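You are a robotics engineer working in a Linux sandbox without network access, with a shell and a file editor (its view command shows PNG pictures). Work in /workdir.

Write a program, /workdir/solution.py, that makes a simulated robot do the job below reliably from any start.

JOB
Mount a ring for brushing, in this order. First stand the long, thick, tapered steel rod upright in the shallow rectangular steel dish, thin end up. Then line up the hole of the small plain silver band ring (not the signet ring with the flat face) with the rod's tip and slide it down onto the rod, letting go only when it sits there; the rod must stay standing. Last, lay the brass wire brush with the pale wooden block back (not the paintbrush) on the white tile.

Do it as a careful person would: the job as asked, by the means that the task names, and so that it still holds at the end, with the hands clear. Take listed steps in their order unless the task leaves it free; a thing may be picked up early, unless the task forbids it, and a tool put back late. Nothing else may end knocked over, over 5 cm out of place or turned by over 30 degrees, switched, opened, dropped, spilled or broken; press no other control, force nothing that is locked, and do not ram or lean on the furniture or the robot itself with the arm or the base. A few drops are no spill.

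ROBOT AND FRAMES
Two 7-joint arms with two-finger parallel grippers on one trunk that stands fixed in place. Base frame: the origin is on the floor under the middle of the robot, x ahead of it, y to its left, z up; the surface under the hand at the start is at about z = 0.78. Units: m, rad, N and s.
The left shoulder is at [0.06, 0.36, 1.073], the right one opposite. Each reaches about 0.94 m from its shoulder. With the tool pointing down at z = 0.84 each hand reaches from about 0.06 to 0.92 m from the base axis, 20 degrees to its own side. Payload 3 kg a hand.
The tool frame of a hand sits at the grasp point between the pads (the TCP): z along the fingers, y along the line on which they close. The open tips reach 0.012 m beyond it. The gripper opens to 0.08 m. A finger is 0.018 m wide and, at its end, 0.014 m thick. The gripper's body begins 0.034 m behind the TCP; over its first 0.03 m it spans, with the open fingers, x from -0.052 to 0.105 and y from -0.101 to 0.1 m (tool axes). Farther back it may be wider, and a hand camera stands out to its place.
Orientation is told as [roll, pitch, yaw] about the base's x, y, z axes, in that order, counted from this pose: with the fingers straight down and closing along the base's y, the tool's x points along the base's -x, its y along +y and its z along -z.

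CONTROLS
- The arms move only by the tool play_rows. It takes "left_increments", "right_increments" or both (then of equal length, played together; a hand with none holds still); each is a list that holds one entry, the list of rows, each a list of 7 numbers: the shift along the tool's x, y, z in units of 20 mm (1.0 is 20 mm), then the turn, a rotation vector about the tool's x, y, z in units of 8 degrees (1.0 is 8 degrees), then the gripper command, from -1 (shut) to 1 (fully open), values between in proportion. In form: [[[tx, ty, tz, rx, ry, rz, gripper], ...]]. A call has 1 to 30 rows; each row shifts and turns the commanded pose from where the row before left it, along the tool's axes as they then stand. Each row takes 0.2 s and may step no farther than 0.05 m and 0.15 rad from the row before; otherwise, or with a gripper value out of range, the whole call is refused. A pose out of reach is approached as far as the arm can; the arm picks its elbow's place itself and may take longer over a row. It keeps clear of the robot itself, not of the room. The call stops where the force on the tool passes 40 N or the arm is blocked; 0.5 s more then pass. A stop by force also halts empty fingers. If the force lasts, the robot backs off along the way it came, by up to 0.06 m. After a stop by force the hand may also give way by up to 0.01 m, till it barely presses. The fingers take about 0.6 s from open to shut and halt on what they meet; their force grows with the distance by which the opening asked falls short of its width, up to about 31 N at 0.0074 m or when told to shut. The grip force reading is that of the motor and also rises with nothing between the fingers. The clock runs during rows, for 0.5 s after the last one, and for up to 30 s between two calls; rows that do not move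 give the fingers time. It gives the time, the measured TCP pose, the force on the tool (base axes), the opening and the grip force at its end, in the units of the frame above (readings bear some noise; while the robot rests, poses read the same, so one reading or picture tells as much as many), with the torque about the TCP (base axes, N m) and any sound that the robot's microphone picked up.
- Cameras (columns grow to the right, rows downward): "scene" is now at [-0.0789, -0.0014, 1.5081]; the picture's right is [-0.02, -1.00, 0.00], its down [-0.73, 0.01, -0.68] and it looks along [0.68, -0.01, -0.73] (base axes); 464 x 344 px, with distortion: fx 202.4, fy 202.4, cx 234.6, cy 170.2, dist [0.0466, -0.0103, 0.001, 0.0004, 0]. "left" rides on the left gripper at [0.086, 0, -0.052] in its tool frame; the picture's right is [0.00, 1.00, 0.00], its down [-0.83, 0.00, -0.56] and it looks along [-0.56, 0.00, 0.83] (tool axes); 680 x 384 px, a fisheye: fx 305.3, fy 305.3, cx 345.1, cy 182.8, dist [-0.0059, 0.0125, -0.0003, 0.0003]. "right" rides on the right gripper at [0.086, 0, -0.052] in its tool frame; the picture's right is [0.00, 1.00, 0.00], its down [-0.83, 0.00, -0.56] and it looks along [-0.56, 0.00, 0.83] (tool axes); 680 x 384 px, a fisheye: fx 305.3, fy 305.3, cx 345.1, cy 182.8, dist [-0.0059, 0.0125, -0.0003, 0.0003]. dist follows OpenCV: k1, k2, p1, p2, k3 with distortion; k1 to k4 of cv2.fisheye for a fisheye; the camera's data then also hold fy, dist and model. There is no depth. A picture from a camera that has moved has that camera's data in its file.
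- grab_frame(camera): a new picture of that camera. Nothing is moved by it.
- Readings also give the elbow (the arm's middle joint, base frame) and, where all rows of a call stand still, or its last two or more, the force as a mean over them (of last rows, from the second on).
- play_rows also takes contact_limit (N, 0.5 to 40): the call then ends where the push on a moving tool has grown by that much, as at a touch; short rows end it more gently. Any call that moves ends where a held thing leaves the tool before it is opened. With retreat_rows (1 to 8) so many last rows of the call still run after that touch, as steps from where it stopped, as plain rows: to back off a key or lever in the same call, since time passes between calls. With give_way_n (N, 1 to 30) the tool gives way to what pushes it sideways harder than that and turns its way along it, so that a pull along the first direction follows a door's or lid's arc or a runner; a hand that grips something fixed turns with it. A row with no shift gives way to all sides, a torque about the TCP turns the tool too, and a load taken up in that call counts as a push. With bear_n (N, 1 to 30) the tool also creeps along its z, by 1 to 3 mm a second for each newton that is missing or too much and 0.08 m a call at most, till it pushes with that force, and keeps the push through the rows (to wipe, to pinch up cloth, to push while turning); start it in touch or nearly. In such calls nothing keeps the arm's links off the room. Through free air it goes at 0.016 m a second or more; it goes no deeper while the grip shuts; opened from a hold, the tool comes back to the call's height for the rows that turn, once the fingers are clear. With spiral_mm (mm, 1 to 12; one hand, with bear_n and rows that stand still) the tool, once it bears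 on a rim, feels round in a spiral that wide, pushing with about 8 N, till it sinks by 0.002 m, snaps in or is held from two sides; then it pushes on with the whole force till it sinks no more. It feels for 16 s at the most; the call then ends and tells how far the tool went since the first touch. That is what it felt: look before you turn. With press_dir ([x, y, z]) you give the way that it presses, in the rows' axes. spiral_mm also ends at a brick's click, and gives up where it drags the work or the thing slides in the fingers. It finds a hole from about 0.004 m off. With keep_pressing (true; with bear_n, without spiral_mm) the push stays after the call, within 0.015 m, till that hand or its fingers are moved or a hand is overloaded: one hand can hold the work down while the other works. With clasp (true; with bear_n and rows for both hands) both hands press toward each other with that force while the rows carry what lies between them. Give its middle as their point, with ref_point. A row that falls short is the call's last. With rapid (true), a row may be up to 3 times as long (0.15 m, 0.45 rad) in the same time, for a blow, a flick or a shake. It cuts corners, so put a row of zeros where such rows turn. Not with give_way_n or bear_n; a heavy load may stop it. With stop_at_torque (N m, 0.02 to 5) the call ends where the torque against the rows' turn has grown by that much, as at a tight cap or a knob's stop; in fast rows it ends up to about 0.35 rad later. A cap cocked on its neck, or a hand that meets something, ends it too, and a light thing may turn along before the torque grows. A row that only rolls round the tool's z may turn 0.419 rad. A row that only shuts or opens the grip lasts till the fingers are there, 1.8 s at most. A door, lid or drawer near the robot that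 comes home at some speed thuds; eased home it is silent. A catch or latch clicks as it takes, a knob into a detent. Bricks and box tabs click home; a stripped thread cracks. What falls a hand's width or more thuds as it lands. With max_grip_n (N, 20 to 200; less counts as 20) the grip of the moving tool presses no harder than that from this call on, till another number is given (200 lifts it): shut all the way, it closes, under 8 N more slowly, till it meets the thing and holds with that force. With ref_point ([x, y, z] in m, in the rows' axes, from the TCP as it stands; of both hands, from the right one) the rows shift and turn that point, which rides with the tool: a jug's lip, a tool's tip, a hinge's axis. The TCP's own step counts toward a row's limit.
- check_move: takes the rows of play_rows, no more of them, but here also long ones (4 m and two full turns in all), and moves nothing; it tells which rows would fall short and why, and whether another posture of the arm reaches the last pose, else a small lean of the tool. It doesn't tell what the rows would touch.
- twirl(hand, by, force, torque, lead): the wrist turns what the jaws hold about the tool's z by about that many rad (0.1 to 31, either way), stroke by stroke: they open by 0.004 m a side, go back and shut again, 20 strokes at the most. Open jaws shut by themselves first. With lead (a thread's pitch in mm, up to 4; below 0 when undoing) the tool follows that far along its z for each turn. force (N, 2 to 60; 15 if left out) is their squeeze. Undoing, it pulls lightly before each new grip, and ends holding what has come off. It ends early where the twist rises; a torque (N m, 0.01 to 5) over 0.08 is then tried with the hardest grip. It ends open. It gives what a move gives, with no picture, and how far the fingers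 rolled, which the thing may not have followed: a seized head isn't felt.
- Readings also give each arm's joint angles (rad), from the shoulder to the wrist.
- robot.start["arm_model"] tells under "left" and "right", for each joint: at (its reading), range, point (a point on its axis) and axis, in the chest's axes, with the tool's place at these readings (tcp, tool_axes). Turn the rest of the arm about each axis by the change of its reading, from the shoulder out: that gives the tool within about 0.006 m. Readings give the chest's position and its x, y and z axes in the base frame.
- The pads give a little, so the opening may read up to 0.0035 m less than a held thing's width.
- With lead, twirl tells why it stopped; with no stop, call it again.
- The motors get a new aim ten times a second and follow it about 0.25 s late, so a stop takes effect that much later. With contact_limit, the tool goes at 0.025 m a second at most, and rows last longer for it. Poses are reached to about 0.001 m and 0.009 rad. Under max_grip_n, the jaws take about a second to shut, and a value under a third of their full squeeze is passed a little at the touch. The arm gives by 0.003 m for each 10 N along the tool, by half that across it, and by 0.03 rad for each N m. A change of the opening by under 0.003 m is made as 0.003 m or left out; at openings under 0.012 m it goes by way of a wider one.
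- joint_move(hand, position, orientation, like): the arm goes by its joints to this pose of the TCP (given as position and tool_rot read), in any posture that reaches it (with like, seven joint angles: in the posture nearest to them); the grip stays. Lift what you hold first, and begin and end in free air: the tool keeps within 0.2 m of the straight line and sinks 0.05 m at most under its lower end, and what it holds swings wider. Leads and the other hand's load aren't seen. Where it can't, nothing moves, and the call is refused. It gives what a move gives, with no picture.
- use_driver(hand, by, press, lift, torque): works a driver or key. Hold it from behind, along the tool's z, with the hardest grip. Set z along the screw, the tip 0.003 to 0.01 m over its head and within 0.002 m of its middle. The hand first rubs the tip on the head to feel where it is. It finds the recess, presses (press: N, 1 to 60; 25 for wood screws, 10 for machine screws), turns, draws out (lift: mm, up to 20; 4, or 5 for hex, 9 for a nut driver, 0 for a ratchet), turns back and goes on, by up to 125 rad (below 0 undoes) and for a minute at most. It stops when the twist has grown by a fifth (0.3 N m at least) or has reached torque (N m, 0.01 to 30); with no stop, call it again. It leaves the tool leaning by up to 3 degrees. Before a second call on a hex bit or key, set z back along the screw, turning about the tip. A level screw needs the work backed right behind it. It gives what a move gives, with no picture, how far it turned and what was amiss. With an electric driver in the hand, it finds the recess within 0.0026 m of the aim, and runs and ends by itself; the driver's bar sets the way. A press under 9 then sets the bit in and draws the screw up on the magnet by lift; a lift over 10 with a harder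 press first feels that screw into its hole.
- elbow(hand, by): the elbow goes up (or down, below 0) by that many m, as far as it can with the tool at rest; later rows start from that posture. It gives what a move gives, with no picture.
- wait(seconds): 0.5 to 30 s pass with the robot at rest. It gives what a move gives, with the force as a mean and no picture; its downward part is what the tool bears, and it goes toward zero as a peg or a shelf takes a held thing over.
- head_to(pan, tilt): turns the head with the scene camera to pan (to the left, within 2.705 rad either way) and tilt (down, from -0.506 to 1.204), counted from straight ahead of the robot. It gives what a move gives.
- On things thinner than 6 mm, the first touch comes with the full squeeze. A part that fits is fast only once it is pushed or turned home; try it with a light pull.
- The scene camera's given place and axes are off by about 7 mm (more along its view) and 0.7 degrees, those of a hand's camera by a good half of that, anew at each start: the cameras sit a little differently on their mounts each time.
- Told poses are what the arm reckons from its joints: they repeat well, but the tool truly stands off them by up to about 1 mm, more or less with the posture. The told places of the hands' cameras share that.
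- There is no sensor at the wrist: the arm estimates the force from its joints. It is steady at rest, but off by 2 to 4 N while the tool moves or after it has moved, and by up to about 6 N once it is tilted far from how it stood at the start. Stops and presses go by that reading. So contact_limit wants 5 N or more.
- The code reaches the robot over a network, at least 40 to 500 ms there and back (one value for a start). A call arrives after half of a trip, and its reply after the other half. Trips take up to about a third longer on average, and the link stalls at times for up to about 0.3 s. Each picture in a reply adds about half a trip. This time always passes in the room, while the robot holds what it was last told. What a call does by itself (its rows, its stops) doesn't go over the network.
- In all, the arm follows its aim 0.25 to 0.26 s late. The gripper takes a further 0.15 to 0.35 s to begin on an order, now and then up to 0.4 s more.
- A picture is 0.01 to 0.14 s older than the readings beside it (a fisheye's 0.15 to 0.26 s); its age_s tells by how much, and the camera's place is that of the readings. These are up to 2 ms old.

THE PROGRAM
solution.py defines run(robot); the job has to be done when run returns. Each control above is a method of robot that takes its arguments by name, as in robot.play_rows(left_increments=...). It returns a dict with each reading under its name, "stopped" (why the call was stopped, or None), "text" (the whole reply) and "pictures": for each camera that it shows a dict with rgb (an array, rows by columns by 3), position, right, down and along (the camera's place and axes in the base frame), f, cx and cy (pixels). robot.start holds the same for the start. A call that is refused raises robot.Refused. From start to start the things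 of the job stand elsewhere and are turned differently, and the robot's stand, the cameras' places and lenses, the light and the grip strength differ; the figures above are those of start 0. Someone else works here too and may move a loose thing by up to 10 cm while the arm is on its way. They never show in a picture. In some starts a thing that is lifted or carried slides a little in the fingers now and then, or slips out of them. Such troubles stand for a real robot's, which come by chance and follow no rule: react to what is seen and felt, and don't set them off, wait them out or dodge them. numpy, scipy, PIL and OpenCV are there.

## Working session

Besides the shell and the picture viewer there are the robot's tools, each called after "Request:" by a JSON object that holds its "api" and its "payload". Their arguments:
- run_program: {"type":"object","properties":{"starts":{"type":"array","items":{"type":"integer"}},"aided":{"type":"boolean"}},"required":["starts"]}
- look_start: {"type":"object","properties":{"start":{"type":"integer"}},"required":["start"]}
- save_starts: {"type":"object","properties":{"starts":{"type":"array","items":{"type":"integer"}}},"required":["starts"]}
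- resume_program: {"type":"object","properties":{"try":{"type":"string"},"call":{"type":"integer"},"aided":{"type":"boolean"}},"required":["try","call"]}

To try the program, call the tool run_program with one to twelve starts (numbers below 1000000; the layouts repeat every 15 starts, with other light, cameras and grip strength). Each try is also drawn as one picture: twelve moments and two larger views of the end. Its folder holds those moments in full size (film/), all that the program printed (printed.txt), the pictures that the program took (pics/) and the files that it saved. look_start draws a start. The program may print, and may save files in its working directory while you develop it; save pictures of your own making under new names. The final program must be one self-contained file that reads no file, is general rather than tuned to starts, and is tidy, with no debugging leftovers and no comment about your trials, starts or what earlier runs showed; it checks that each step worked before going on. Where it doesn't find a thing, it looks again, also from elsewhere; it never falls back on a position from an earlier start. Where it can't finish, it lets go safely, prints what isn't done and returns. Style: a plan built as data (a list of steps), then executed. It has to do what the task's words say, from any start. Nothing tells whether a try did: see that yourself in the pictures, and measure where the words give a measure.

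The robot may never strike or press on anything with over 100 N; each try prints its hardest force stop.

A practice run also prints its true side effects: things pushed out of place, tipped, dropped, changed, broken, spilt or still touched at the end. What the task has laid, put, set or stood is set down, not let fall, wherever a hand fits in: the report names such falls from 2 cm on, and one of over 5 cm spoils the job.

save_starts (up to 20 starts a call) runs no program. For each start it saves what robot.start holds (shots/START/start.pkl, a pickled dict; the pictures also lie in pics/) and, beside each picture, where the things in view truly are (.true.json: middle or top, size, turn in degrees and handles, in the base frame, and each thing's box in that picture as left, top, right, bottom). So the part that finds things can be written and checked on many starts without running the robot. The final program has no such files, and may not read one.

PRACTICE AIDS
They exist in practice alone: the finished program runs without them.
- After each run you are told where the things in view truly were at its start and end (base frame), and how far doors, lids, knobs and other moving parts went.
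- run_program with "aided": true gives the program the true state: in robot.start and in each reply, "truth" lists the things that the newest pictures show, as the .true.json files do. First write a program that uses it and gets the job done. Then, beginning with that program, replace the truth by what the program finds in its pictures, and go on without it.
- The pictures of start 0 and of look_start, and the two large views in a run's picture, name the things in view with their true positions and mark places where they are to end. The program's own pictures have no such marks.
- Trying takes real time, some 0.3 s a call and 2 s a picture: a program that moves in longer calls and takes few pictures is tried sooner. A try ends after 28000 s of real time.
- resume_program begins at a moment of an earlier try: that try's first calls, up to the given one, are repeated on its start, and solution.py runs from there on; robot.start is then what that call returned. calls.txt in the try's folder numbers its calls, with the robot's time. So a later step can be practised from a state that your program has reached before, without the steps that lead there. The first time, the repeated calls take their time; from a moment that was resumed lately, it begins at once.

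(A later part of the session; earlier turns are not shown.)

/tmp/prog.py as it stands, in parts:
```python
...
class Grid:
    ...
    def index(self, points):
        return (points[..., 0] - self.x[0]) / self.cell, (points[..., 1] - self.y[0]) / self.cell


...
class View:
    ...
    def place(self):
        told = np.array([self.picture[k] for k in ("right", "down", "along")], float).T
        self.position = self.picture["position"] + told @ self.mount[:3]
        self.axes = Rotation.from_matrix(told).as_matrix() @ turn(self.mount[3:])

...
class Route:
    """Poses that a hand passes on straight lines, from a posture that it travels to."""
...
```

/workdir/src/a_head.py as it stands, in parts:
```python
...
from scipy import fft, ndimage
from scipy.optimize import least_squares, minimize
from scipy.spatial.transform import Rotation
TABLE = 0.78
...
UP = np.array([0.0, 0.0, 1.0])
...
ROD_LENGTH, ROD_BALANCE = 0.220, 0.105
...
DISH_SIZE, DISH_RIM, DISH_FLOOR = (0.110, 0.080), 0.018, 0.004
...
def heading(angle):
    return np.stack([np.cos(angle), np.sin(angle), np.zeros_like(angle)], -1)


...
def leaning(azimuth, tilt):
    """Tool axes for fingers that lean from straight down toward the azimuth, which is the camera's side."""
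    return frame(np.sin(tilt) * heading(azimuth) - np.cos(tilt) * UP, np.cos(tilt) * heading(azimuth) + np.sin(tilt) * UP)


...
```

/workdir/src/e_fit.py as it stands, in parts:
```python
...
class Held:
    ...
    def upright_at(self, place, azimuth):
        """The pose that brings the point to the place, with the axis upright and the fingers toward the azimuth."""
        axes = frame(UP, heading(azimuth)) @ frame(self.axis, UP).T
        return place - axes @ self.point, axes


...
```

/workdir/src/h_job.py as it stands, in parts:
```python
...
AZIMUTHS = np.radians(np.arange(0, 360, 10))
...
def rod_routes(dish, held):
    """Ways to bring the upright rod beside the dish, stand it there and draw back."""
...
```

```bash
cd /workdir; cat src/h_job.py; cat dev/tail.py dev/lib.py dev/build.sh
```

```text
# ---------------------------------------------------------------- the job

# Camera places over one half of the table: x, distance to the side, azimuth of the camera's side of the tool, tilt.
LOOKOUTS = [(0.46, 0.14, 2.84, 0.3), (0.45, 0.40, 3.64, 0.3), (0.28, 0.33, 3.34, 0.5), (0.28, 0.08, 2.34, 0.5), (0.38, 0.22, 1.57, 0.5),
            (0.44, 0.02, 0.54, 0.5), (0.63, 0.06, -0.06, 0.55), (0.64, 0.28, 0.44, 0.55), (0.60, 0.22, 1.54, 0.5)]
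AZIMUTHS = np.radians(np.arange(0, 360, 10))


class Job:
    """The hands, and what is known of the bench."""

    def __init__(self, robot):
        self.hands = [Hand(robot, side) for side in SIDES]
        self.terrain = Terrain(np.full(Terrain.grid.shape, TALLEST, np.float32))
        self.calibrated = self.surveyed = self.ring_mounted = self.brush_laid = False
        self.rod = self.tip = self.dish = self.ring = self.brush = self.tile = self.tile_shape = None
        self.hand = self.held = self.taken = None

    @property
    def obstacles(self):
        return self.terrain if self.tip is None else self.terrain.painted(self.tip, self.tip, 0.02, float(self.tip[2] - TABLE))

    def go(self, route):
        if route is None:
            raise Setback("the place is out of reach or too cramped")
        for hand in self.hands:
            if hand is not route.hand:
                self.park(hand)
        route.hand.travel(route, self.obstacles)

    def park(self, hand):
        sign = SIDES[hand.side]
        pose = np.array([0.30, sign * 0.60, 1.15]), leaning(np.pi + sign * 0.7, 0.0)
        if np.linalg.norm(hand.pose[0] - pose[0]) > 0.02:
            hand.travel(best_route(hand, [Route([pose])], self.obstacles, hand.opening), self.obstacles)

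    def view_from(self, hand, camera, azimuth, tilt):
        """A picture from about this camera place, or None if the hand cannot get there."""
        routes = []
        for rise in (0.0, 0.05, 0.1):
            for swing in (0.0, -0.5, 0.5):
                axes = leaning(azimuth + swing, tilt)
                position = camera + rise * UP - axes @ CAMERA_IN_TOOL
                if self.obstacles.room(placed(np.vstack([BODY_POINTS, finger_points(0.08)]), position, axes), 0.04) > 0.04:
                    routes.append(Route([(position, axes)], -40 * rise - 4 * abs(swing)))
        route = best_route(hand, routes, self.obstacles, hand.opening) if routes else None
        if route:
            self.go(route)
            return hand.look()

    def choose(self, takes, gives, terrain, opening):
        """The best way to take a thing, for a hand that can also bring it where it belongs."""
        options = []
        for hand in self.hands:
            for detail in {route.detail for route in takes}:
                take = best_route(hand, [route for route in takes if route.detail == detail], terrain, opening)
                give = take and best_route(hand, gives(detail), self.terrain, opening)
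                if give:
                    options.append((take.merit + 0.5 * give.merit, take))
        return max(options, key=lambda option: option[0])[1] if options else None

    def close(self, hand, widths, held, load):
        """Shuts the fingers and checks by their opening that they have the thing."""
        hand.grip(0.0)
        if not widths[0] < hand.width < widths[1]:
            raise Setback("the fingers did not close on the thing")
        hand.load = (load - hand.pose[0]) @ hand.pose[1]
        self.hand, self.held, self.taken = hand, Held((held.point - hand.pose[0]) @ hand.pose[1], held.axis @ hand.pose[1]), hand.pose


def survey(job):
    """Looks over the bench with both hand cameras, and finds the things and what stands in the way."""
    views = []
    for hand in job.hands:
        sign = SIDES[hand.side]
        job.park(next(other for other in job.hands if other is not hand))
        if hand.opening < 0.08:
            hand.grip(0.08)
        views += filter(None, [job.view_from(hand, np.array([x, sign * y, 1.12]), sign * azimuth, tilt) for x, y, azimuth, tilt in LOOKOUTS])
    job.calibrated = job.calibrated or calibrate(views)
    if not job.calibrated:
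        raise Setback("the pictures of the table do not match up")
    job.terrain = Terrain(measure_heights(views, Terrain.grid))
    job.dish = locate(DISH, views, WORK_AREA)
    if job.tip is not None and fit_standing_rod(views, job.tip, 0.01)[1] < 0.35:
        job.tip, job.ring_mounted = None, False
    job.rod = find_lying_rod(views, job.terrain) if job.tip is None else None
    job.ring = None if job.ring_mounted else locate(RING, views, WORK_AREA)
    job.brush = locate(BRUSH, views, WORK_AREA)
    if job.tile_shape is None:
        job.tile, job.tile_shape = find_tile(views, job.dish)
    else:
        job.tile = locate(job.tile_shape, views, WORK_AREA)
    job.surveyed = True


def need(**things):
    for name, thing in things.items():
        if thing is None:
            raise Setback(f"the {name} is not to be seen")


def stack(pose, *rises):
    return [(pose[0] + rise * UP, pose[1]) for rise in rises]


def descend(hand, pose):
    if hand.move(*pose, step=0.005, touch=8):
        raise Setback("the fingers met something on the way down")


# ---------------------------------------------------------------- the rod

def rod_grip(rod, lean):
    """The rod is taken at its point of balance, with the camera toward its thin end."""
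    axes = leaning(rod.yaw, -lean)
    return rod.place - 0.0048 * axes[:, 2], axes


def rod_routes(dish, held):
    """Ways to bring the upright rod beside the dish, stand it there and draw back."""
    routes = []
    for azimuth in AZIMUTHS:
        position, axes = held.upright_at(np.append(dish.place[:2], TABLE + DISH_FLOOR + ROD_BALANCE), azimuth)
        back = -heading(azimuth)
        for side in (-1, 1):
            offsets = (0.04 * back + side * 0.1 * np.cross(UP, back) + 0.07 * UP, 0 * UP, 0.09 * back, 0.12 * back + 0.1 * UP)
            routes.append(Route([(position + offset, axes) for offset in offsets], 0.0, azimuth))
    return routes


def take_rod(job):
    need(rod=job.rod, dish=job.dish)
    rod, opening = job.rod, 0.05
    base, axis = lying_rod(rod.place, rod.yaw)
    terrain = job.terrain.painted(base, base + ROD_LENGTH * axis, 0.02, 0.0)

    def gives(lean):
        position, axes = rod_grip(rod, lean)
        return rod_routes(job.dish, Held((rod.place - position) @ axes, axis @ axes))

    takes = [Route(stack(rod_grip(rod, lean), 0.12, 0.0), 4 * lean, lean) for lean in (0.2, 0.1, 0.0)]
    route = job.choose(takes, gives, terrain, opening)
    job.go(route)
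    hand = route.hand
    views = [hand.look()]
    hand.grip(opening)
    hand.move(*stack(route.poses[1], 0.035)[0])
    rod = fit_lying_rod(views + [hand.look()], rod)
    if rod.score < 0.4 or np.cos(rod.yaw - job.rod.yaw) < 0.9:
        raise Setback("the rod is no longer where it was")
    base, axis = lying_rod(rod.place, rod.yaw)
    pose = rod_grip(rod, route.detail)
    hand.move(*stack(pose, 0.025)[0])
    descend(hand, pose)
    job.close(hand, (0.017, 0.0225), Held(rod.place, axis), base + np.linspace(0, ROD_LENGTH, 12)[:, None] * axis)
    hand.shift(0.02 * UP, step=0.005)
    hand.look()
    hand.shift(0.08 * UP, step=0.015)
    hand.look()


def stand_rod(job):
    hand, first = job.hand, job.held
    route = best_route(hand, rod_routes(job.dish, first), job.terrain, 0.07)
    job.go(route)
    views = [hand.look()]
    dish = locate(DISH, views, around(job.dish.place, 0.12))
    need(dish=dish)
    job.dish, azimuth = dish, route.detail
    foot = np.append(dish.place[:2], TABLE + DISH_FLOOR)

    def upright(rise):
        return job.held.upright_at(foot + (ROD_BALANCE + rise) * UP, azimuth)

    hand.move(*upright(0.05))
    views.append(hand.look())
    job.held, score = fit_held_rod(views, first)
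    hand.move(*upright(0.012), step=0.01, touch=6)
    if not hand.move(*upright(-0.008), step=0.002, touch=6):
        raise Setback("the rod found no floor")
    fit_held_rod([hand.look()], first)
    hand.grip(0.03)
    hand.grip(0.07)
    hand.look()
    job.tip = foot + ROD_LENGTH * UP
    back = -heading(azimuth)
    hand.shift(0.09 * back, step=0.012)
    views = [hand.look()]
    hand.shift(0.03 * back + 0.1 * UP)
    views.append(hand.look())
    job.tip, score = fit_standing_rod(views, job.tip, 0.008)
    locate(DISH, views, around(job.dish.place, 0.12))
    if score < 0.35:
        job.tip = None
        raise Setback("the rod did not stay standing")


# ---------------------------------------------------------------- the ring

def ring_grip(ring, azimuth, tilt):
    """The fingers lean, so that the camera can see through the ring, and end just above the table."""
    return np.append(ring.place[:2], TABLE + 0.012 * np.cos(tilt) + 0.009 * np.sin(tilt) + 0.0017), leaning(azimuth, tilt)


def ring_routes(tip, held):
    """Ways to look at the rod's tip from around it, lower the ring onto the rod and draw back."""
    routes = []
    for azimuth in AZIMUTHS:
        position, axes = held.upright_at(tip, azimuth)
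        back, side = -heading(azimuth), heading(azimuth + np.pi / 2)
        offsets = (0.05 * back + 0.06 * side + 0.035 * UP, 0.05 * back - 0.06 * side + 0.035 * UP, -RING_SEAT * UP, 0.06 * back - RING_SEAT * UP)
        routes.append(Route([(position + offset, axes) for offset in offsets], 0.0, azimuth))
    return routes


def take_ring(job):
    need(ring=job.ring)
    ring, opening = job.ring, 0.03
    terrain = job.obstacles.painted(ring.place, ring.place, 0.013, 0.0)

    def held_at(position, axes):
        return Held((ring.place - RING_HEIGHT / 2 * UP - position) @ axes, UP @ axes)

    takes = [Route(stack(ring_grip(ring, azimuth, tilt), 0.08, 0.0), 2 * tilt, tilt) for azimuth in AZIMUTHS for tilt in (0.78, 0.6, 0.4)]
    route = job.choose(takes, lambda tilt: ring_routes(job.tip, held_at(*ring_grip(ring, 0.0, tilt))), terrain, opening)
    job.go(route)
    hand, azimuth = route.hand, bearing(route.poses[0][1][:, 2])
    hand.grip(opening)
    for rise in (0.05, 0.02):
        hand.move(*stack(ring_grip(ring, azimuth, route.detail), rise)[0])
        ring = locate(RING, [hand.look()], around(ring.place, 0.006), 0.6)
        need(ring=ring)
    pose = ring_grip(ring, azimuth, route.detail)
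    hand.move(*stack(pose, 0.015)[0])
    descend(hand, pose)
    hand.look()
    job.close(hand, (0.0125, 0.0175), Held(ring.place - RING_HEIGHT / 2 * UP, UP), ring.place[None] - RING_HEIGHT * UP)
    hand.look()
    hand.shift(0.05 * UP, step=0.01)
    hand.look()


def mount_ring(job):
    hand = job.hand
    route = best_route(hand, ring_routes(job.tip, job.held), job.terrain, 0.05)
    job.go(route)
    back, side = -heading(route.detail), heading(route.detail + np.pi / 2)
    views = [hand.look()]
    for offset in (0.03 * back - 0.06 * side, -0.03 * back - 0.06 * side, -0.025 * back + 0.025 * side, 0.07 * side):
        hand.shift(offset)
        views.append(hand.look())
    tip, score = fit_standing_rod(views, job.tip, 0.005, (0.12, ROD_LENGTH))
    held, _ = fit_held_ring(views, job.held)
    for rise in (0.03, 0.011):
        hand.move(*held.upright_at(tip + rise * UP, route.detail), step=0.015)
    hand.look()
    hand.shift(hand.aim[0] - hand.pose[0])
    hand.look()
    hand.shift(-0.045 * UP, step=0.002, touch=5)
    hand.look()
    depth = tip[2] - (hand.pose[0] + hand.pose[1] @ held.point)[2]
    if depth < RING_SEAT - 0.008:
        hand.shift(0.03 * UP, step=0.005)
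        raise Setback("the ring did not slide down")
    hand.grip(0.045)
    hand.shift(0.06 * back, step=0.01)
    hand.look()
    hand.shift(0.02 * back + 0.06 * UP)
    hand.look()
    job.ring_mounted = True


# ---------------------------------------------------------------- the brush

def brush_routes(tile, held):
    return [Route(stack((np.append(tile.place[:2], tile.place[2] + BRUSH_SIZE[2]) - axes @ held.point, axes), 0.07, 0.0))
            for axes in (leaning(tile.yaw + swing, 0.0) for swing in (0, np.pi))]


def take_brush(job):
    need(brush=job.brush, tile=job.tile)
    brush, opening = job.brush, 0.05
    half = 0.03 * heading(brush.yaw)
    terrain = job.obstacles.painted(brush.place - half, brush.place + half, 0.024, 0.0)

    def grip(swing):
        return brush.place - 0.006 * UP, leaning(brush.yaw + swing, 0.0)

    takes = [Route(stack(grip(swing), 0.1, 0.0), 0.0, swing) for swing in (0.0, np.pi)]
    route = job.choose(takes, lambda _: brush_routes(job.tile, Held(-0.006 * UP, UP)), terrain, opening)
    job.go(route)
    hand = route.hand
    hand.grip(opening)
    views = [hand.look()]
    hand.shift(-0.07 * UP)
    brush = locate(BRUSH, [hand.look()], around(brush.place, 0.01), 0.7)
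    need(brush=brush)
    if np.cos(brush.yaw - job.brush.yaw) < 0:
        brush.yaw += np.pi
    pose = grip(route.detail)
    hand.move(*stack(pose, 0.025)[0])
    descend(hand, pose)
    job.close(hand, (0.016, 0.03), Held(brush.place, UP), np.array([brush.place + way * half * 4 / 3 - BRUSH_SIZE[2] * UP for way in (-1, 0, 1)]))
    hand.shift(0.05 * UP, step=0.01)
    hand.look()


def lay_brush(job):
    hand = job.hand
    route = best_route(hand, brush_routes(job.tile, job.held), job.obstacles, 0.05)
    job.go(route)
    locate(job.tile_shape, [hand.look()], around(job.tile.place, 0.12))
    hand.move(*stack(route.poses[1], 0.012)[0])
    hand.look()
    if not hand.shift(-0.022 * UP, step=0.002, touch=6):
        raise Setback("the brush found no floor")
    hand.grip(0.06)
    hand.shift(0.12 * UP)
    view = hand.look()
    locate(BRUSH, [view], around(job.tile.place, 0.03), 0.7)
    job.brush_laid = True


# ---------------------------------------------------------------- the plan

def recover(job):
    for hand in job.hands:
        if hand.opening == 0 and hand.load is None:
            hand.grip(0.04)
    job.surveyed = False


@dataclass
class Step:
    what: str
    actions: tuple
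    is_done: object


PLAN = [
    Step("look over the bench", (survey,), lambda job: job.surveyed),
    Step("stand the rod in the dish", (take_rod, stand_rod), lambda job: job.tip is not None),
    Step("slide the ring onto the rod", (take_ring, mount_ring), lambda job: job.ring_mounted),
    Step("lay the brush on the tile", (take_brush, lay_brush), lambda job: job.brush_laid),
]


def run(robot):
    job, setbacks = Job(robot), 0
    while setbacks < 3:
        step = next((step for step in PLAN if not step.is_done(job)), None)
        if step is None:
            break
        try:
            for action in step.actions:
                action(job)
        except (Setback, robot.Refused) as trouble:
            print(f"Could not {step.what}: {trouble}")
            setbacks += 1
            if any(hand.load is not None for hand in job.hands):
                return
            recover(job)
    for hand in job.hands:
        job.park(hand)


# ===== development logging =====
import sys as _sys, pickle as _pickle, time as _time, functools as _ft, traceback as _tb
_LOG = {'looks': [], 'calls': [], 'truth': {}}
np.set_printoptions(precision=4, suppress=True, linewidth=200)
def _fmt(x):
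    if isinstance(x, Found): return 'Found(%s yaw%.1f s%.2f)' % (x.place, np.degrees(x.yaw), x.score)
    if isinstance(x, Held): return 'Held(%s %s)' % (x.point * 1000, x.axis)
    if isinstance(x, Route): return 'Route(%s m%.2f d%s az%.0f q%s)' % (x.hand.side, x.merit, None if x.detail is None else round(float(x.detail), 2), np.degrees(bearing(x.poses[0][1][:, 2] + x.poses[0][1][:, 0] * 0.01)), x.posture.round(2))
    if isinstance(x, (tuple, list)): return '(' + ', '.join(_fmt(v) for v in x) + ')'
    if isinstance(x, Shape): return x.name
    if isinstance(x, (float, np.floating)): return '%.3f' % x
    return str(x)[:80]
def _wrap(name):
    f = globals().get(name)
    if f is None: return
    @_ft.wraps(f)
    def g(*a, **k):
        t = _time.time(); r = f(*a, **k)
        def ids(v):
            if isinstance(v, View): return ('V', v.n)
            if isinstance(v, list) and v and isinstance(v[0], View): return ('VS', [u.n for u in v])
            if isinstance(v, (Held, Found)): return (type(v).__name__, dict(v.__dict__))
            if isinstance(v, Shape): return ('Shape', v.name)
            if isinstance(v, tuple): return tuple(ids(u) for u in v)
            return v if isinstance(v, (np.ndarray, float, int, np.floating, type(None))) else None
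        _LOG['calls'].append((name, [ids(v) for v in a], ids(r)))
        print('  ', name, _fmt(a[0]) if isinstance(a[0], Shape) else '', '->', _fmt(r), '%.1fs' % (_time.time() - t)); return r
    globals()[name] = g
for _n in ('locate', 'find_lying_rod', 'fit_lying_rod', 'fit_held_rod', 'fit_standing_rod', 'fit_held_ring', 'find_tile', 'calibrate', 'ring_on_rod', 'find_ring', 'find_brush', 'fit_tip', 'fit_loose_ring'): _wrap(_n)
_choose = Job.choose
def _c(self, *a, **k):
    r = _choose(self, *a, **k); print('   choose', _fmt(r)); return r
Job.choose = _c
class _Spy:
    def __init__(s, r): s._r = r; s.start = r.start; s.Refused = r.Refused; s.n = 0; s.clock = 0
    def __getattr__(s, name):
        def call(**k):
            s.n += 1
            try: r = getattr(s._r, name)(**k)
            except s._r.Refused as e: print('  REFUSED', s.n, name, str(e)[:200]); s.n -= 1; raise
            s.last = r; s.clock = r.get('clock', s.clock)
            if r.get('stopped'): print('  STOP call', s.n, name, r['stopped'][:90], [(r[h + '_position'], r[h + '_contact_force'], r[h + '_gripper_width']) for h in SIDES if h + '_increments' in k or k.get('hand') == h])
            return r
        return call
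_look = Hand.look
_NAMES = {'ring mandrel': 'rod', 'plain band ring': 'ring', 'steel dish': 'dish', 'brass wire brush': 'brush', 'white tile': 'tile'}
def _l(self):
    v = _look(self); v.n = len(_LOG['looks']); tr = self.robot.last.get('truth') or []
    tr = {_NAMES[t['name']]: t for t in tr if t['name'] in _NAMES}
    who = [f.name for f in _tb.extract_stack()[:-1] if not f.name.startswith('<')][-1]
    pic = {k: x for k, x in v.picture.items() if k != 'rgb'}
    _LOG['looks'].append(dict(side=self.side, pic=pic, call=self.robot.n, tool=self.pose, width=self.width, truth=tr, who=who, mount=self.mount))
    if who != 'view_from': print('  look', v.n, 'call', self.robot.n, who, self.pose[0], 'w', self.width, {k: (t.get('centre'), t.get('tilt'), t['yaw']) for k, t in tr.items() if k in who})
    return v
Hand.look = _l
_run = run
def run(robot):
    out = _sys.stdout; _sys.stdout = open('log.txt', 'w', buffering=1); spy = _Spy(robot)
    try: _run(spy)
    except Exception: _tb.print_exc(file=_sys.stdout); _tb.print_exc(file=out)
    finally:
        print('END clock', spy.clock); _pickle.dump(_LOG, open('log.pkl', 'wb')); _sys.stdout = out
        print(''.join(l for l in open('log.txt') if not l.startswith(' '))[-700:])
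import glob,pickle,json,sys,time,numpy as np,cv2
_src=''.join(open(f).read() for f in sorted(glob.glob('/workdir/src/*.py')))
open('/tmp/prog.py','w').write(_src); sys.path.insert(0,'/tmp')
import prog; from prog import *
SURV={int(f.split('start')[1].split('/')[0]):f for f in glob.glob('/workdir/runs/01[12]_start*/survey.pkl')}
def survey(s,cal=True):
    pics,tr=pickle.load(open(SURV[s],'rb'))
    m={'left':np.zeros(6),'right':np.zeros(6)}
    if cal:
        try: m=pickle.load(open(f'/tmp/cal{s}.pkl','rb'))
        except FileNotFoundError:
            calibrate([View(p,m[c],t,0.08) for c,p,t in pics]); pickle.dump(m,open(f'/tmp/cal{s}.pkl','wb'))
    return [View(p,m[c],t,0.08) for c,p,t in pics],tr,m
def rgb8(col): return np.clip(np.exp(col)-12,0,255).astype(np.uint8)[:,:,::-1].copy()
def tile_(ims,cols):
    H=max(a.shape[0] for a in ims); W=max(a.shape[1] for a in ims)
    ims=[cv2.copyMakeBorder(a if a.ndim==3 else cv2.cvtColor(a,8),0,H-a.shape[0]+2,0,W-a.shape[1]+2,0) for a in ims]
    while len(ims)%cols: ims.append(np.zeros_like(ims[0]))
    return np.vstack([np.hstack(ims[i:i+cols]) for i in range(0,len(ims),cols)])
def heights(s):
    try: return np.load(f'/tmp/H{s}.npy')
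    except FileNotFoundError:
        H=measure_heights(survey(s)[0],Grid(WORK_AREA,0.002)); np.save(f'/tmp/H{s}.npy',H); return H
def hcol(H): return cv2.applyColorMap((np.sqrt(np.clip(H,0,0.2)/0.2)*255).astype(np.uint8),cv2.COLORMAP_TURBO)[::-1,::-1]
cd /workdir; cat src/*.py > solution.py; [ "$1" = final ] || cat dev/tail.py >> solution.py; python3 -c "import solution"; wc -l solution.py
```

```bash
cd /workdir; tail -25 runs/013_start16/calls.txt | cut -c1-200; ls runs/013_start16/pics | tail -6; cat runs/013_start16/pics/129_right.json
```

```text
91 135.8 s joint_move
92 138.2 s joint_move
93 141.6 s play_rows
94 142.8 s wait
95 143.0 s grab_frame
96 144.6 s play_rows
97 146.0 s play_rows
98 147.2 s wait
99 147.4 s grab_frame
100 148.8 s play_rows
101 150.7 s play_rows
102 152.2 s play_rows
103 153.9 s play_rows
104 155.1 s wait
105 155.3 s grab_frame
106 157.2 s play_rows
107 158.4 s wait
108 158.6 s grab_frame
109 160.4 s play_rows
110 162.2 s joint_move
111 163.9 s joint_move
112 165.7 s joint_move
113 166.6 s play_rows
114 167.8 s wait
115 168.0 s grab_frame
126_right.json
126_right.png
129_right.json
129_right.png
137_right.json
137_right.png
{"position": [0.6312, -0.0012, 0.9274], "right": [-0.999, 0.0466, -0.0], "down": [0.0324, 0.6948, 0.7185], "along": [0.0336, 0.7177, -0.6956], "f": 305.3, "cx": 345.1, "cy": 182.8, "fy": 305.3, "dist": [-0.0059, 0.0125, -0.0003, 0.0003], "model": "fisheye", "age_s": 0.2}
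```

View /workdir/runs/013_start16/film.png

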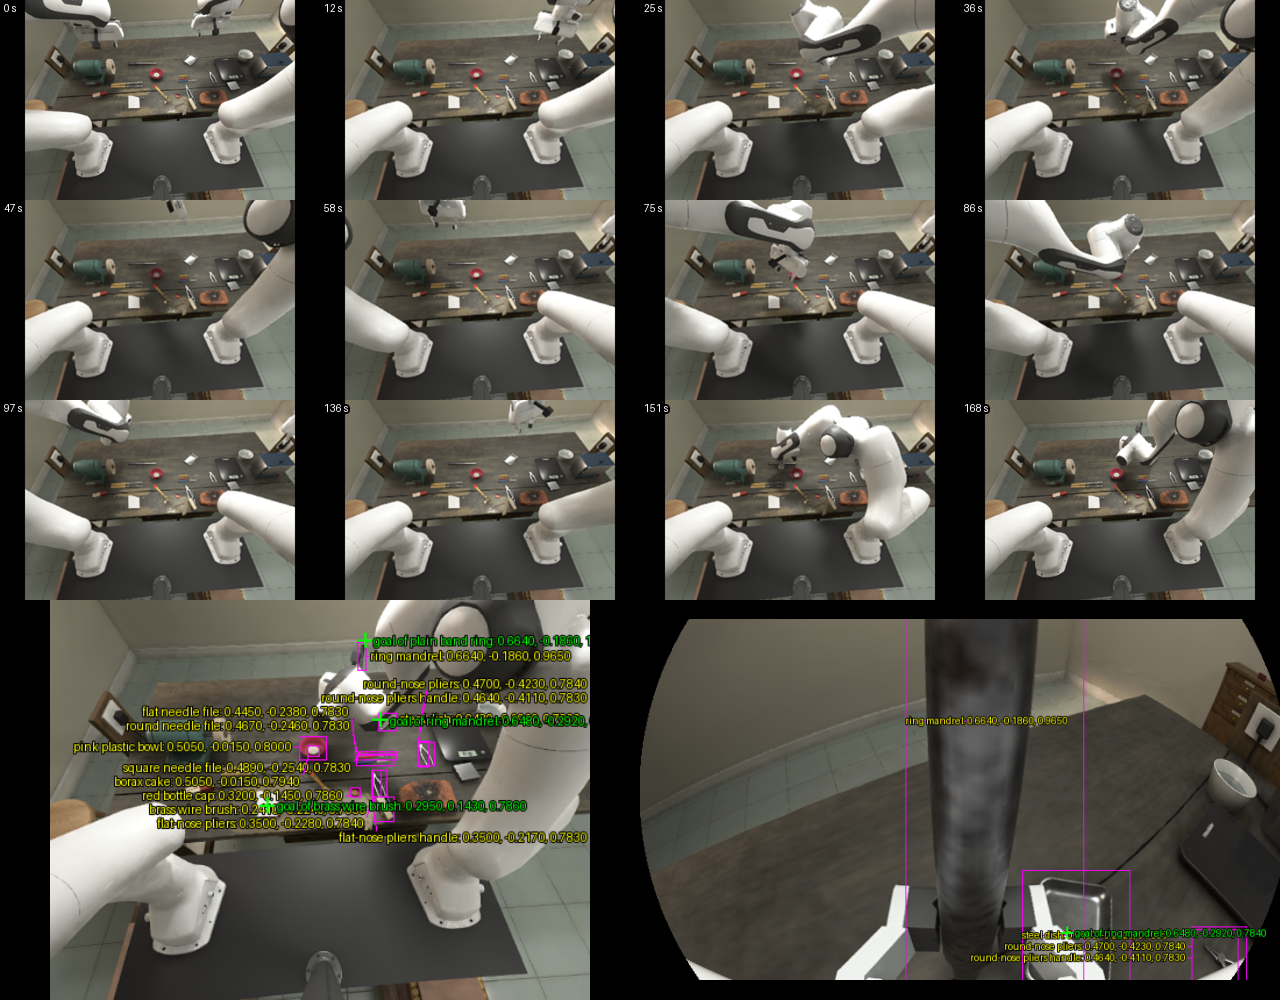

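```bash
cd /workdir; python3 - <<'E'
import re
s=open('src/h_job.py').read()
old=s[s.index('def rod_routes'):s.index('def take_rod')]
new='''def rod_routes(dish, held):
    """Ways to look down at the dish past the rod, stand the rod there and draw back."""
    routes = []
    for azimuth in AZIMUTHS:
        position, axes = held.upright_at(np.append(dish.place[:2], TABLE + DISH_FLOOR + ROD_BALANCE), azimuth)
        back, side = -heading(azimuth), heading(azimuth + np.pi / 2)
        poses = [(position + offset, axes) for offset in (0.05 * UP, 0 * UP, 0.09 * back, 0.12 * back + 0.1 * UP)]
        routes += [Route([(position + 0.07 * back + way * 0.11 * side + 0.08 * UP, leaning(azimuth, 0.8))] + poses, 0.0, azimuth) for way in (-1, 1)]
    return routes


'''
s=s.replace(old,new)
open('src/h_job.py','w').write(s)
s=open('src/a_head.py').read()
s=s.replace("import least_squares, minimize","import least_squares")
open('src/a_head.py','w').write(s)
E
grep -n "minimize" src/*.py; sh dev/build.sh
```

```text
1252 solution.py
```

Request:
{"api": "run_program", "payload": {"starts": [16,0,4], "aided": true}}

```text
start 16: the program ran to its end; ended at 458 s after 325 calls; force stops 0; side effects: none; picture: runs/014_start16/film.png
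truly, at the start (base frame, m): ring mandrel middle [0.635, 0.089, 0.79], turned 87.0 degrees; done dish top [0.648, -0.292, 0.784], turned -45.0 degrees; plain band ring middle [0.324, 0.091, 0.786], turned -77.0 degrees; brass wire brush middle [0.241, -0.224, 0.798], turned -165.0 degrees; white tile top [0.295, 0.143, 0.786], turned -94.0 degrees; polishing mop middle [0.52, 0.283, 0.888], turned to -0.0 degrees (shut 0.0, open 360.0); steel dish middle [0.648, -0.292, 0.789], turned -45.0 degrees; square needle file middle [0.489, -0.254, 0.783], turned -92.0 degrees; round-nose pliers handle middle [0.464, -0.411, 0.783], turned to 0.0 degrees (shut 0.0, open 28.0); bench polisher middle [0.52, 0.42, 0.859], turned -90.0 degrees; round-nose pliers middle [0.47, -0.423, 0.784], turned 6.0 degrees; fine emery stick middle [0.454, 0.199, 0.783], turned -89.0 degrees; round needle file middle [0.467, -0.246, 0.783], turned -89.0 degrees; coarse emery stick middle [0.428, 0.199, 0.783], turned -93.0 degrees; polisher switch middle [0.456, 0.385, 0.809], turned to 13.0 degrees (shut 13.0, open -13.0); flat needle file middle [0.445, -0.238, 0.783], turned -86.0 degrees
truly, at the end (base frame, m): ring mandrel middle [0.647, -0.29, 0.894], turned 14.0 degrees; done dish top [0.648, -0.292, 0.784], turned -45.0 degrees; plain band ring middle [0.646, -0.29, 0.979], turned -77.0 degrees; brass wire brush middle [0.302, 0.148, 0.805], turned 4.0 degrees; white tile top [0.295, 0.143, 0.786], turned -94.0 degrees; bath lid middle [0.469, -0.79, 0.908], turned to -0.0 degrees (shut 0.0, open 105.0); steel bench block middle [0.365, -0.53, 0.79], turned -82.0 degrees; scale tare button middle [0.439, -0.615, 0.799], slid to -0.0 (shut 0.0, open 0.002); bench polisher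 middle [0.52, 0.42, 0.859], turned -90.0 degrees; ultrasonic bath middle [0.47, -0.79, 0.842], turned -90.0 degrees; bench polisher plug middle [0.62, 0.637, 0.885], turned 0.0 degrees; soldering brick middle [0.281, -0.364, 0.798], turned -90.0 degrees; scale middle [0.525, -0.56, 0.789], turned -90.0 degrees; bath switch middle [0.41, -0.84, 0.816], turned to 13.0 degrees (shut 13.0, open -13.0); polisher switch middle [0.456, 0.385, 0.809], turned to 13.0 degrees (shut 13.0, open -13.0); rouge bar middle [0.37, 0.37, 0.791], turned -75.0 degrees
truly, parts that move: polishing mop turns from 0 (shut) to 360 (open) degrees: -0 at the start, -0 to -0 on the way, -0 at the end; round-nose pliers handle turns from 0 (shut) to 28 (open) degrees: 0 at the start, 0 to 0 on the way, 0 at the end; polisher switch turns from 13 (shut) to -13 (open) degrees: 13 at the start, 13 to 13 on the way, 13 at the end; flat-nose pliers handle turns from 0 (shut) to 28 (open) degrees: 0 at the start, 0 to 0 on the way, 0 at the end; scale tare button slides from 0 (shut) to 2 (open) mm: -0 at the start, -0 to -0 on the way, -0 at the end; tweezers arm turns from 0 (shut) to 4 (open) degrees: 0 at the start, 0 to 0 on the way, 0 at the end; bath lid turns from 0 (shut) to 105 (open) degrees: -0 at the start, -0 to -0 on the way, -0 at the end; catch drawer slides from 0 (shut) to 270 (open) mm: 0 at the start, 0 to 0 on the way, 0 at the end
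Could not lay the brush on the tile: the brush is not to be seen
END clock 457.5

start 0: the program ran to its end; ended at 457 s after 325 calls; force stops 0; side effects: none; picture: runs/014_start0/film.png
truly, at the start (base frame, m): ring mandrel middle [0.669, 0.069, 0.789], turned -118.0 degrees; done dish top [0.664, -0.157, 0.784], turned 144.0 degrees; plain band ring middle [0.401, 0.166, 0.786], turned 73.0 degrees; brass wire brush middle [0.241, -0.224, 0.798], turned -165.0 degrees; white tile top [0.295, 0.143, 0.786], turned -94.0 degrees; polishing mop middle [0.52, 0.283, 0.888], turned to -0.0 degrees (shut 0.0, open 360.0); bench polisher middle [0.52, 0.42, 0.859], turned -90.0 degrees; fine emery stick middle [0.454, 0.199, 0.783], turned -89.0 degrees; square needle file middle [0.489, -0.254, 0.783], turned -92.0 degrees; coarse emery stick middle [0.428, 0.199, 0.783], turned -93.0 degrees; steel dish middle [0.664, -0.157, 0.789], turned 144.0 degrees; round needle file middle [0.467, -0.246, 0.783], turned -89.0 degrees; polisher switch middle [0.456, 0.385, 0.809], turned to 13.0 degrees (shut 13.0, open -13.0); flat needle file middle [0.445, -0.238, 0.783], turned -86.0 degrees; rouge bar middle [0.37, 0.37, 0.791], turned -75.0 degrees; pink plastic bowl middle [0.505, -0.015, 0.8], turned -90.0 degrees
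truly, at the end (base frame, m): ring mandrel middle [0.665, -0.156, 0.894], turned 86.0 degrees; done dish top [0.664, -0.157, 0.784], turned 144.0 degrees; brass wire brush middle [0.3, 0.147, 0.805], turned 5.0 degrees; white tile top [0.295, 0.143, 0.786], turned -94.0 degrees; bath lid middle [0.469, -0.79, 0.908], turned to -0.0 degrees (shut 0.0, open 105.0); steel bench block middle [0.365, -0.53, 0.79], turned -82.0 degrees; scale tare button middle [0.439, -0.615, 0.799], slid to -0.0 (shut 0.0, open 0.002); bench polisher middle [0.52, 0.42, 0.859], turned -90.0 degrees; ultrasonic bath middle [0.47, -0.79, 0.842], turned -90.0 degrees; bench polisher plug middle [0.62, 0.637, 0.885], turned 0.0 degrees; soldering brick middle [0.281, -0.364, 0.798], turned -90.0 degrees; scale middle [0.525, -0.56, 0.789], turned -90.0 degrees; bath switch middle [0.41, -0.84, 0.816], turned to 13.0 degrees (shut 13.0, open -13.0); rouge bar middle [0.37, 0.37, 0.791], turned -75.0 degrees; polisher switch middle [0.456, 0.385, 0.809], turned to 13.0 degrees (shut 13.0, open -13.0); round-nose pliers middle [0.47, -0.423, 0.784], turned 6.0 degrees
truly, parts that move: polishing mop turns from 0 (shut) to 360 (open) degrees: -0 at the start, -0 to -0 on the way, -0 at the end; polisher switch turns from 13 (shut) to -13 (open) degrees: 13 at the start, 13 to 13 on the way, 13 at the end; round-nose pliers handle turns from 0 (shut) to 28 (open) degrees: 0 at the start, 0 to 0 on the way, 0 at the end; flat-nose pliers handle turns from 0 (shut) to 28 (open) degrees: 0 at the start, 0 to 0 on the way, 0 at the end; scale tare button slides from 0 (shut) to 2 (open) mm: -0 at the start, -0 to -0 on the way, -0 at the end; tweezers arm turns from 0 (shut) to 4 (open) degrees: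 0 at the start, 0 to 0 on the way, 0 at the end; bath lid turns from 0 (shut) to 105 (open) degrees: -0 at the start, -0 to -0 on the way, -0 at the end; catch drawer slides from 0 (shut) to 270 (open) mm: 0 at the start, 0 to 0 on the way, 0 at the end
Could not lay the brush on the tile: the hand fell short of its aim
END clock 456.6

start 4: the program ran to its end; ended at 402 s after 268 calls; force stops 0; side effects: none; picture: runs/014_start4/film.png
truly, at the start (base frame, m): ring mandrel middle [0.679, 0.034, 0.789], turned 152.0 degrees; done dish top [0.658, -0.37, 0.784], turned 51.0 degrees; plain band ring middle [0.213, 0.094, 0.786], turned 2.0 degrees; brass wire brush middle [0.241, -0.224, 0.798], turned -165.0 degrees; white tile top [0.295, 0.143, 0.786], turned -94.0 degrees; square needle file middle [0.489, -0.254, 0.783], turned -92.0 degrees; round needle file middle [0.467, -0.246, 0.783], turned -89.0 degrees; polishing mop middle [0.52, 0.283, 0.888], turned to -0.0 degrees (shut 0.0, open 360.0); flat needle file middle [0.445, -0.238, 0.783], turned -86.0 degrees; round-nose pliers handle middle [0.464, -0.411, 0.783], turned to 0.0 degrees (shut 0.0, open 28.0); round-nose pliers middle [0.47, -0.423, 0.784], turned 6.0 degrees; flat-nose pliers middle [0.35, -0.228, 0.784], turned 9.0 degrees; flat-nose pliers handle middle [0.35, -0.217, 0.783], turned to 0.0 degrees (shut 0.0, open 28.0); steel dish middle [0.658, -0.37, 0.789], turned 51.0 degrees; tweezers arm middle [0.296, -0.251, 0.784], turned to 0.0 degrees (shut 0.0, open 4.0); steel tweezers middle [0.304, -0.247, 0.784], turned -1.0 degrees
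truly, at the end (base frame, m): ring mandrel middle [0.679, 0.034, 0.789], turned 152.0 degrees; done dish top [0.658, -0.37, 0.784], turned 51.0 degrees; plain band ring middle [0.213, 0.094, 0.786], turned 2.0 degrees; brass wire brush middle [0.241, -0.224, 0.798], turned -165.0 degrees; white tile top [0.295, 0.143, 0.786], turned -94.0 degrees; bath lid middle [0.469, -0.79, 0.908], turned to -0.0 degrees (shut 0.0, open 105.0); steel bench block middle [0.365, -0.53, 0.79], turned -82.0 degrees; scale tare button middle [0.439, -0.615, 0.799], slid to -0.0 (shut 0.0, open 0.002); bench polisher middle [0.52, 0.42, 0.859], turned -90.0 degrees; ultrasonic bath middle [0.47, -0.79, 0.842], turned -90.0 degrees; bench polisher plug middle [0.62, 0.637, 0.885], turned 0.0 degrees; soldering brick middle [0.281, -0.364, 0.798], turned -90.0 degrees; scale middle [0.525, -0.56, 0.789], turned -90.0 degrees; bath switch middle [0.41, -0.84, 0.816], turned to 13.0 degrees (shut 13.0, open -13.0); rouge bar middle [0.37, 0.37, 0.791], turned -75.0 degrees; round-nose pliers middle [0.47, -0.423, 0.784], turned 6.0 degrees
truly, parts that move: polishing mop turns from 0 (shut) to 360 (open) degrees: -0 at the start, -0 to -0 on the way, -0 at the end; round-nose pliers handle turns from 0 (shut) to 28 (open) degrees: 0 at the start, 0 to 0 on the way, 0 at the end; flat-nose pliers handle turns from 0 (shut) to 28 (open) degrees: 0 at the start, 0 to 0 on the way, 0 at the end; tweezers arm turns from 0 (shut) to 4 (open) degrees: 0 at the start, 0 to 0 on the way, 0 at the end; scale tare button slides from 0 (shut) to 2 (open) mm: -0 at the start, -0 to -0 on the way, -0 at the end; polisher switch turns from 13 (shut) to -13 (open) degrees: 13 at the start, 13 to 13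 on the way, 13 at the end; bath lid turns from 0 (shut) to 105 (open) degrees: -0 at the start, -0 to -0 on the way, -0 at the end; bath switch turns from 13 (shut) to -13 (open) degrees: 13 at the start, 13 to 13 on the way, 13 at the end
Could not stand the rod in the dish: there is no clear way for the arm
Could not stand the rod in the dish: there is no clear way for the arm
Could not stand the rod in the dish: there is no clear way for the arm
END clock 401.9
```

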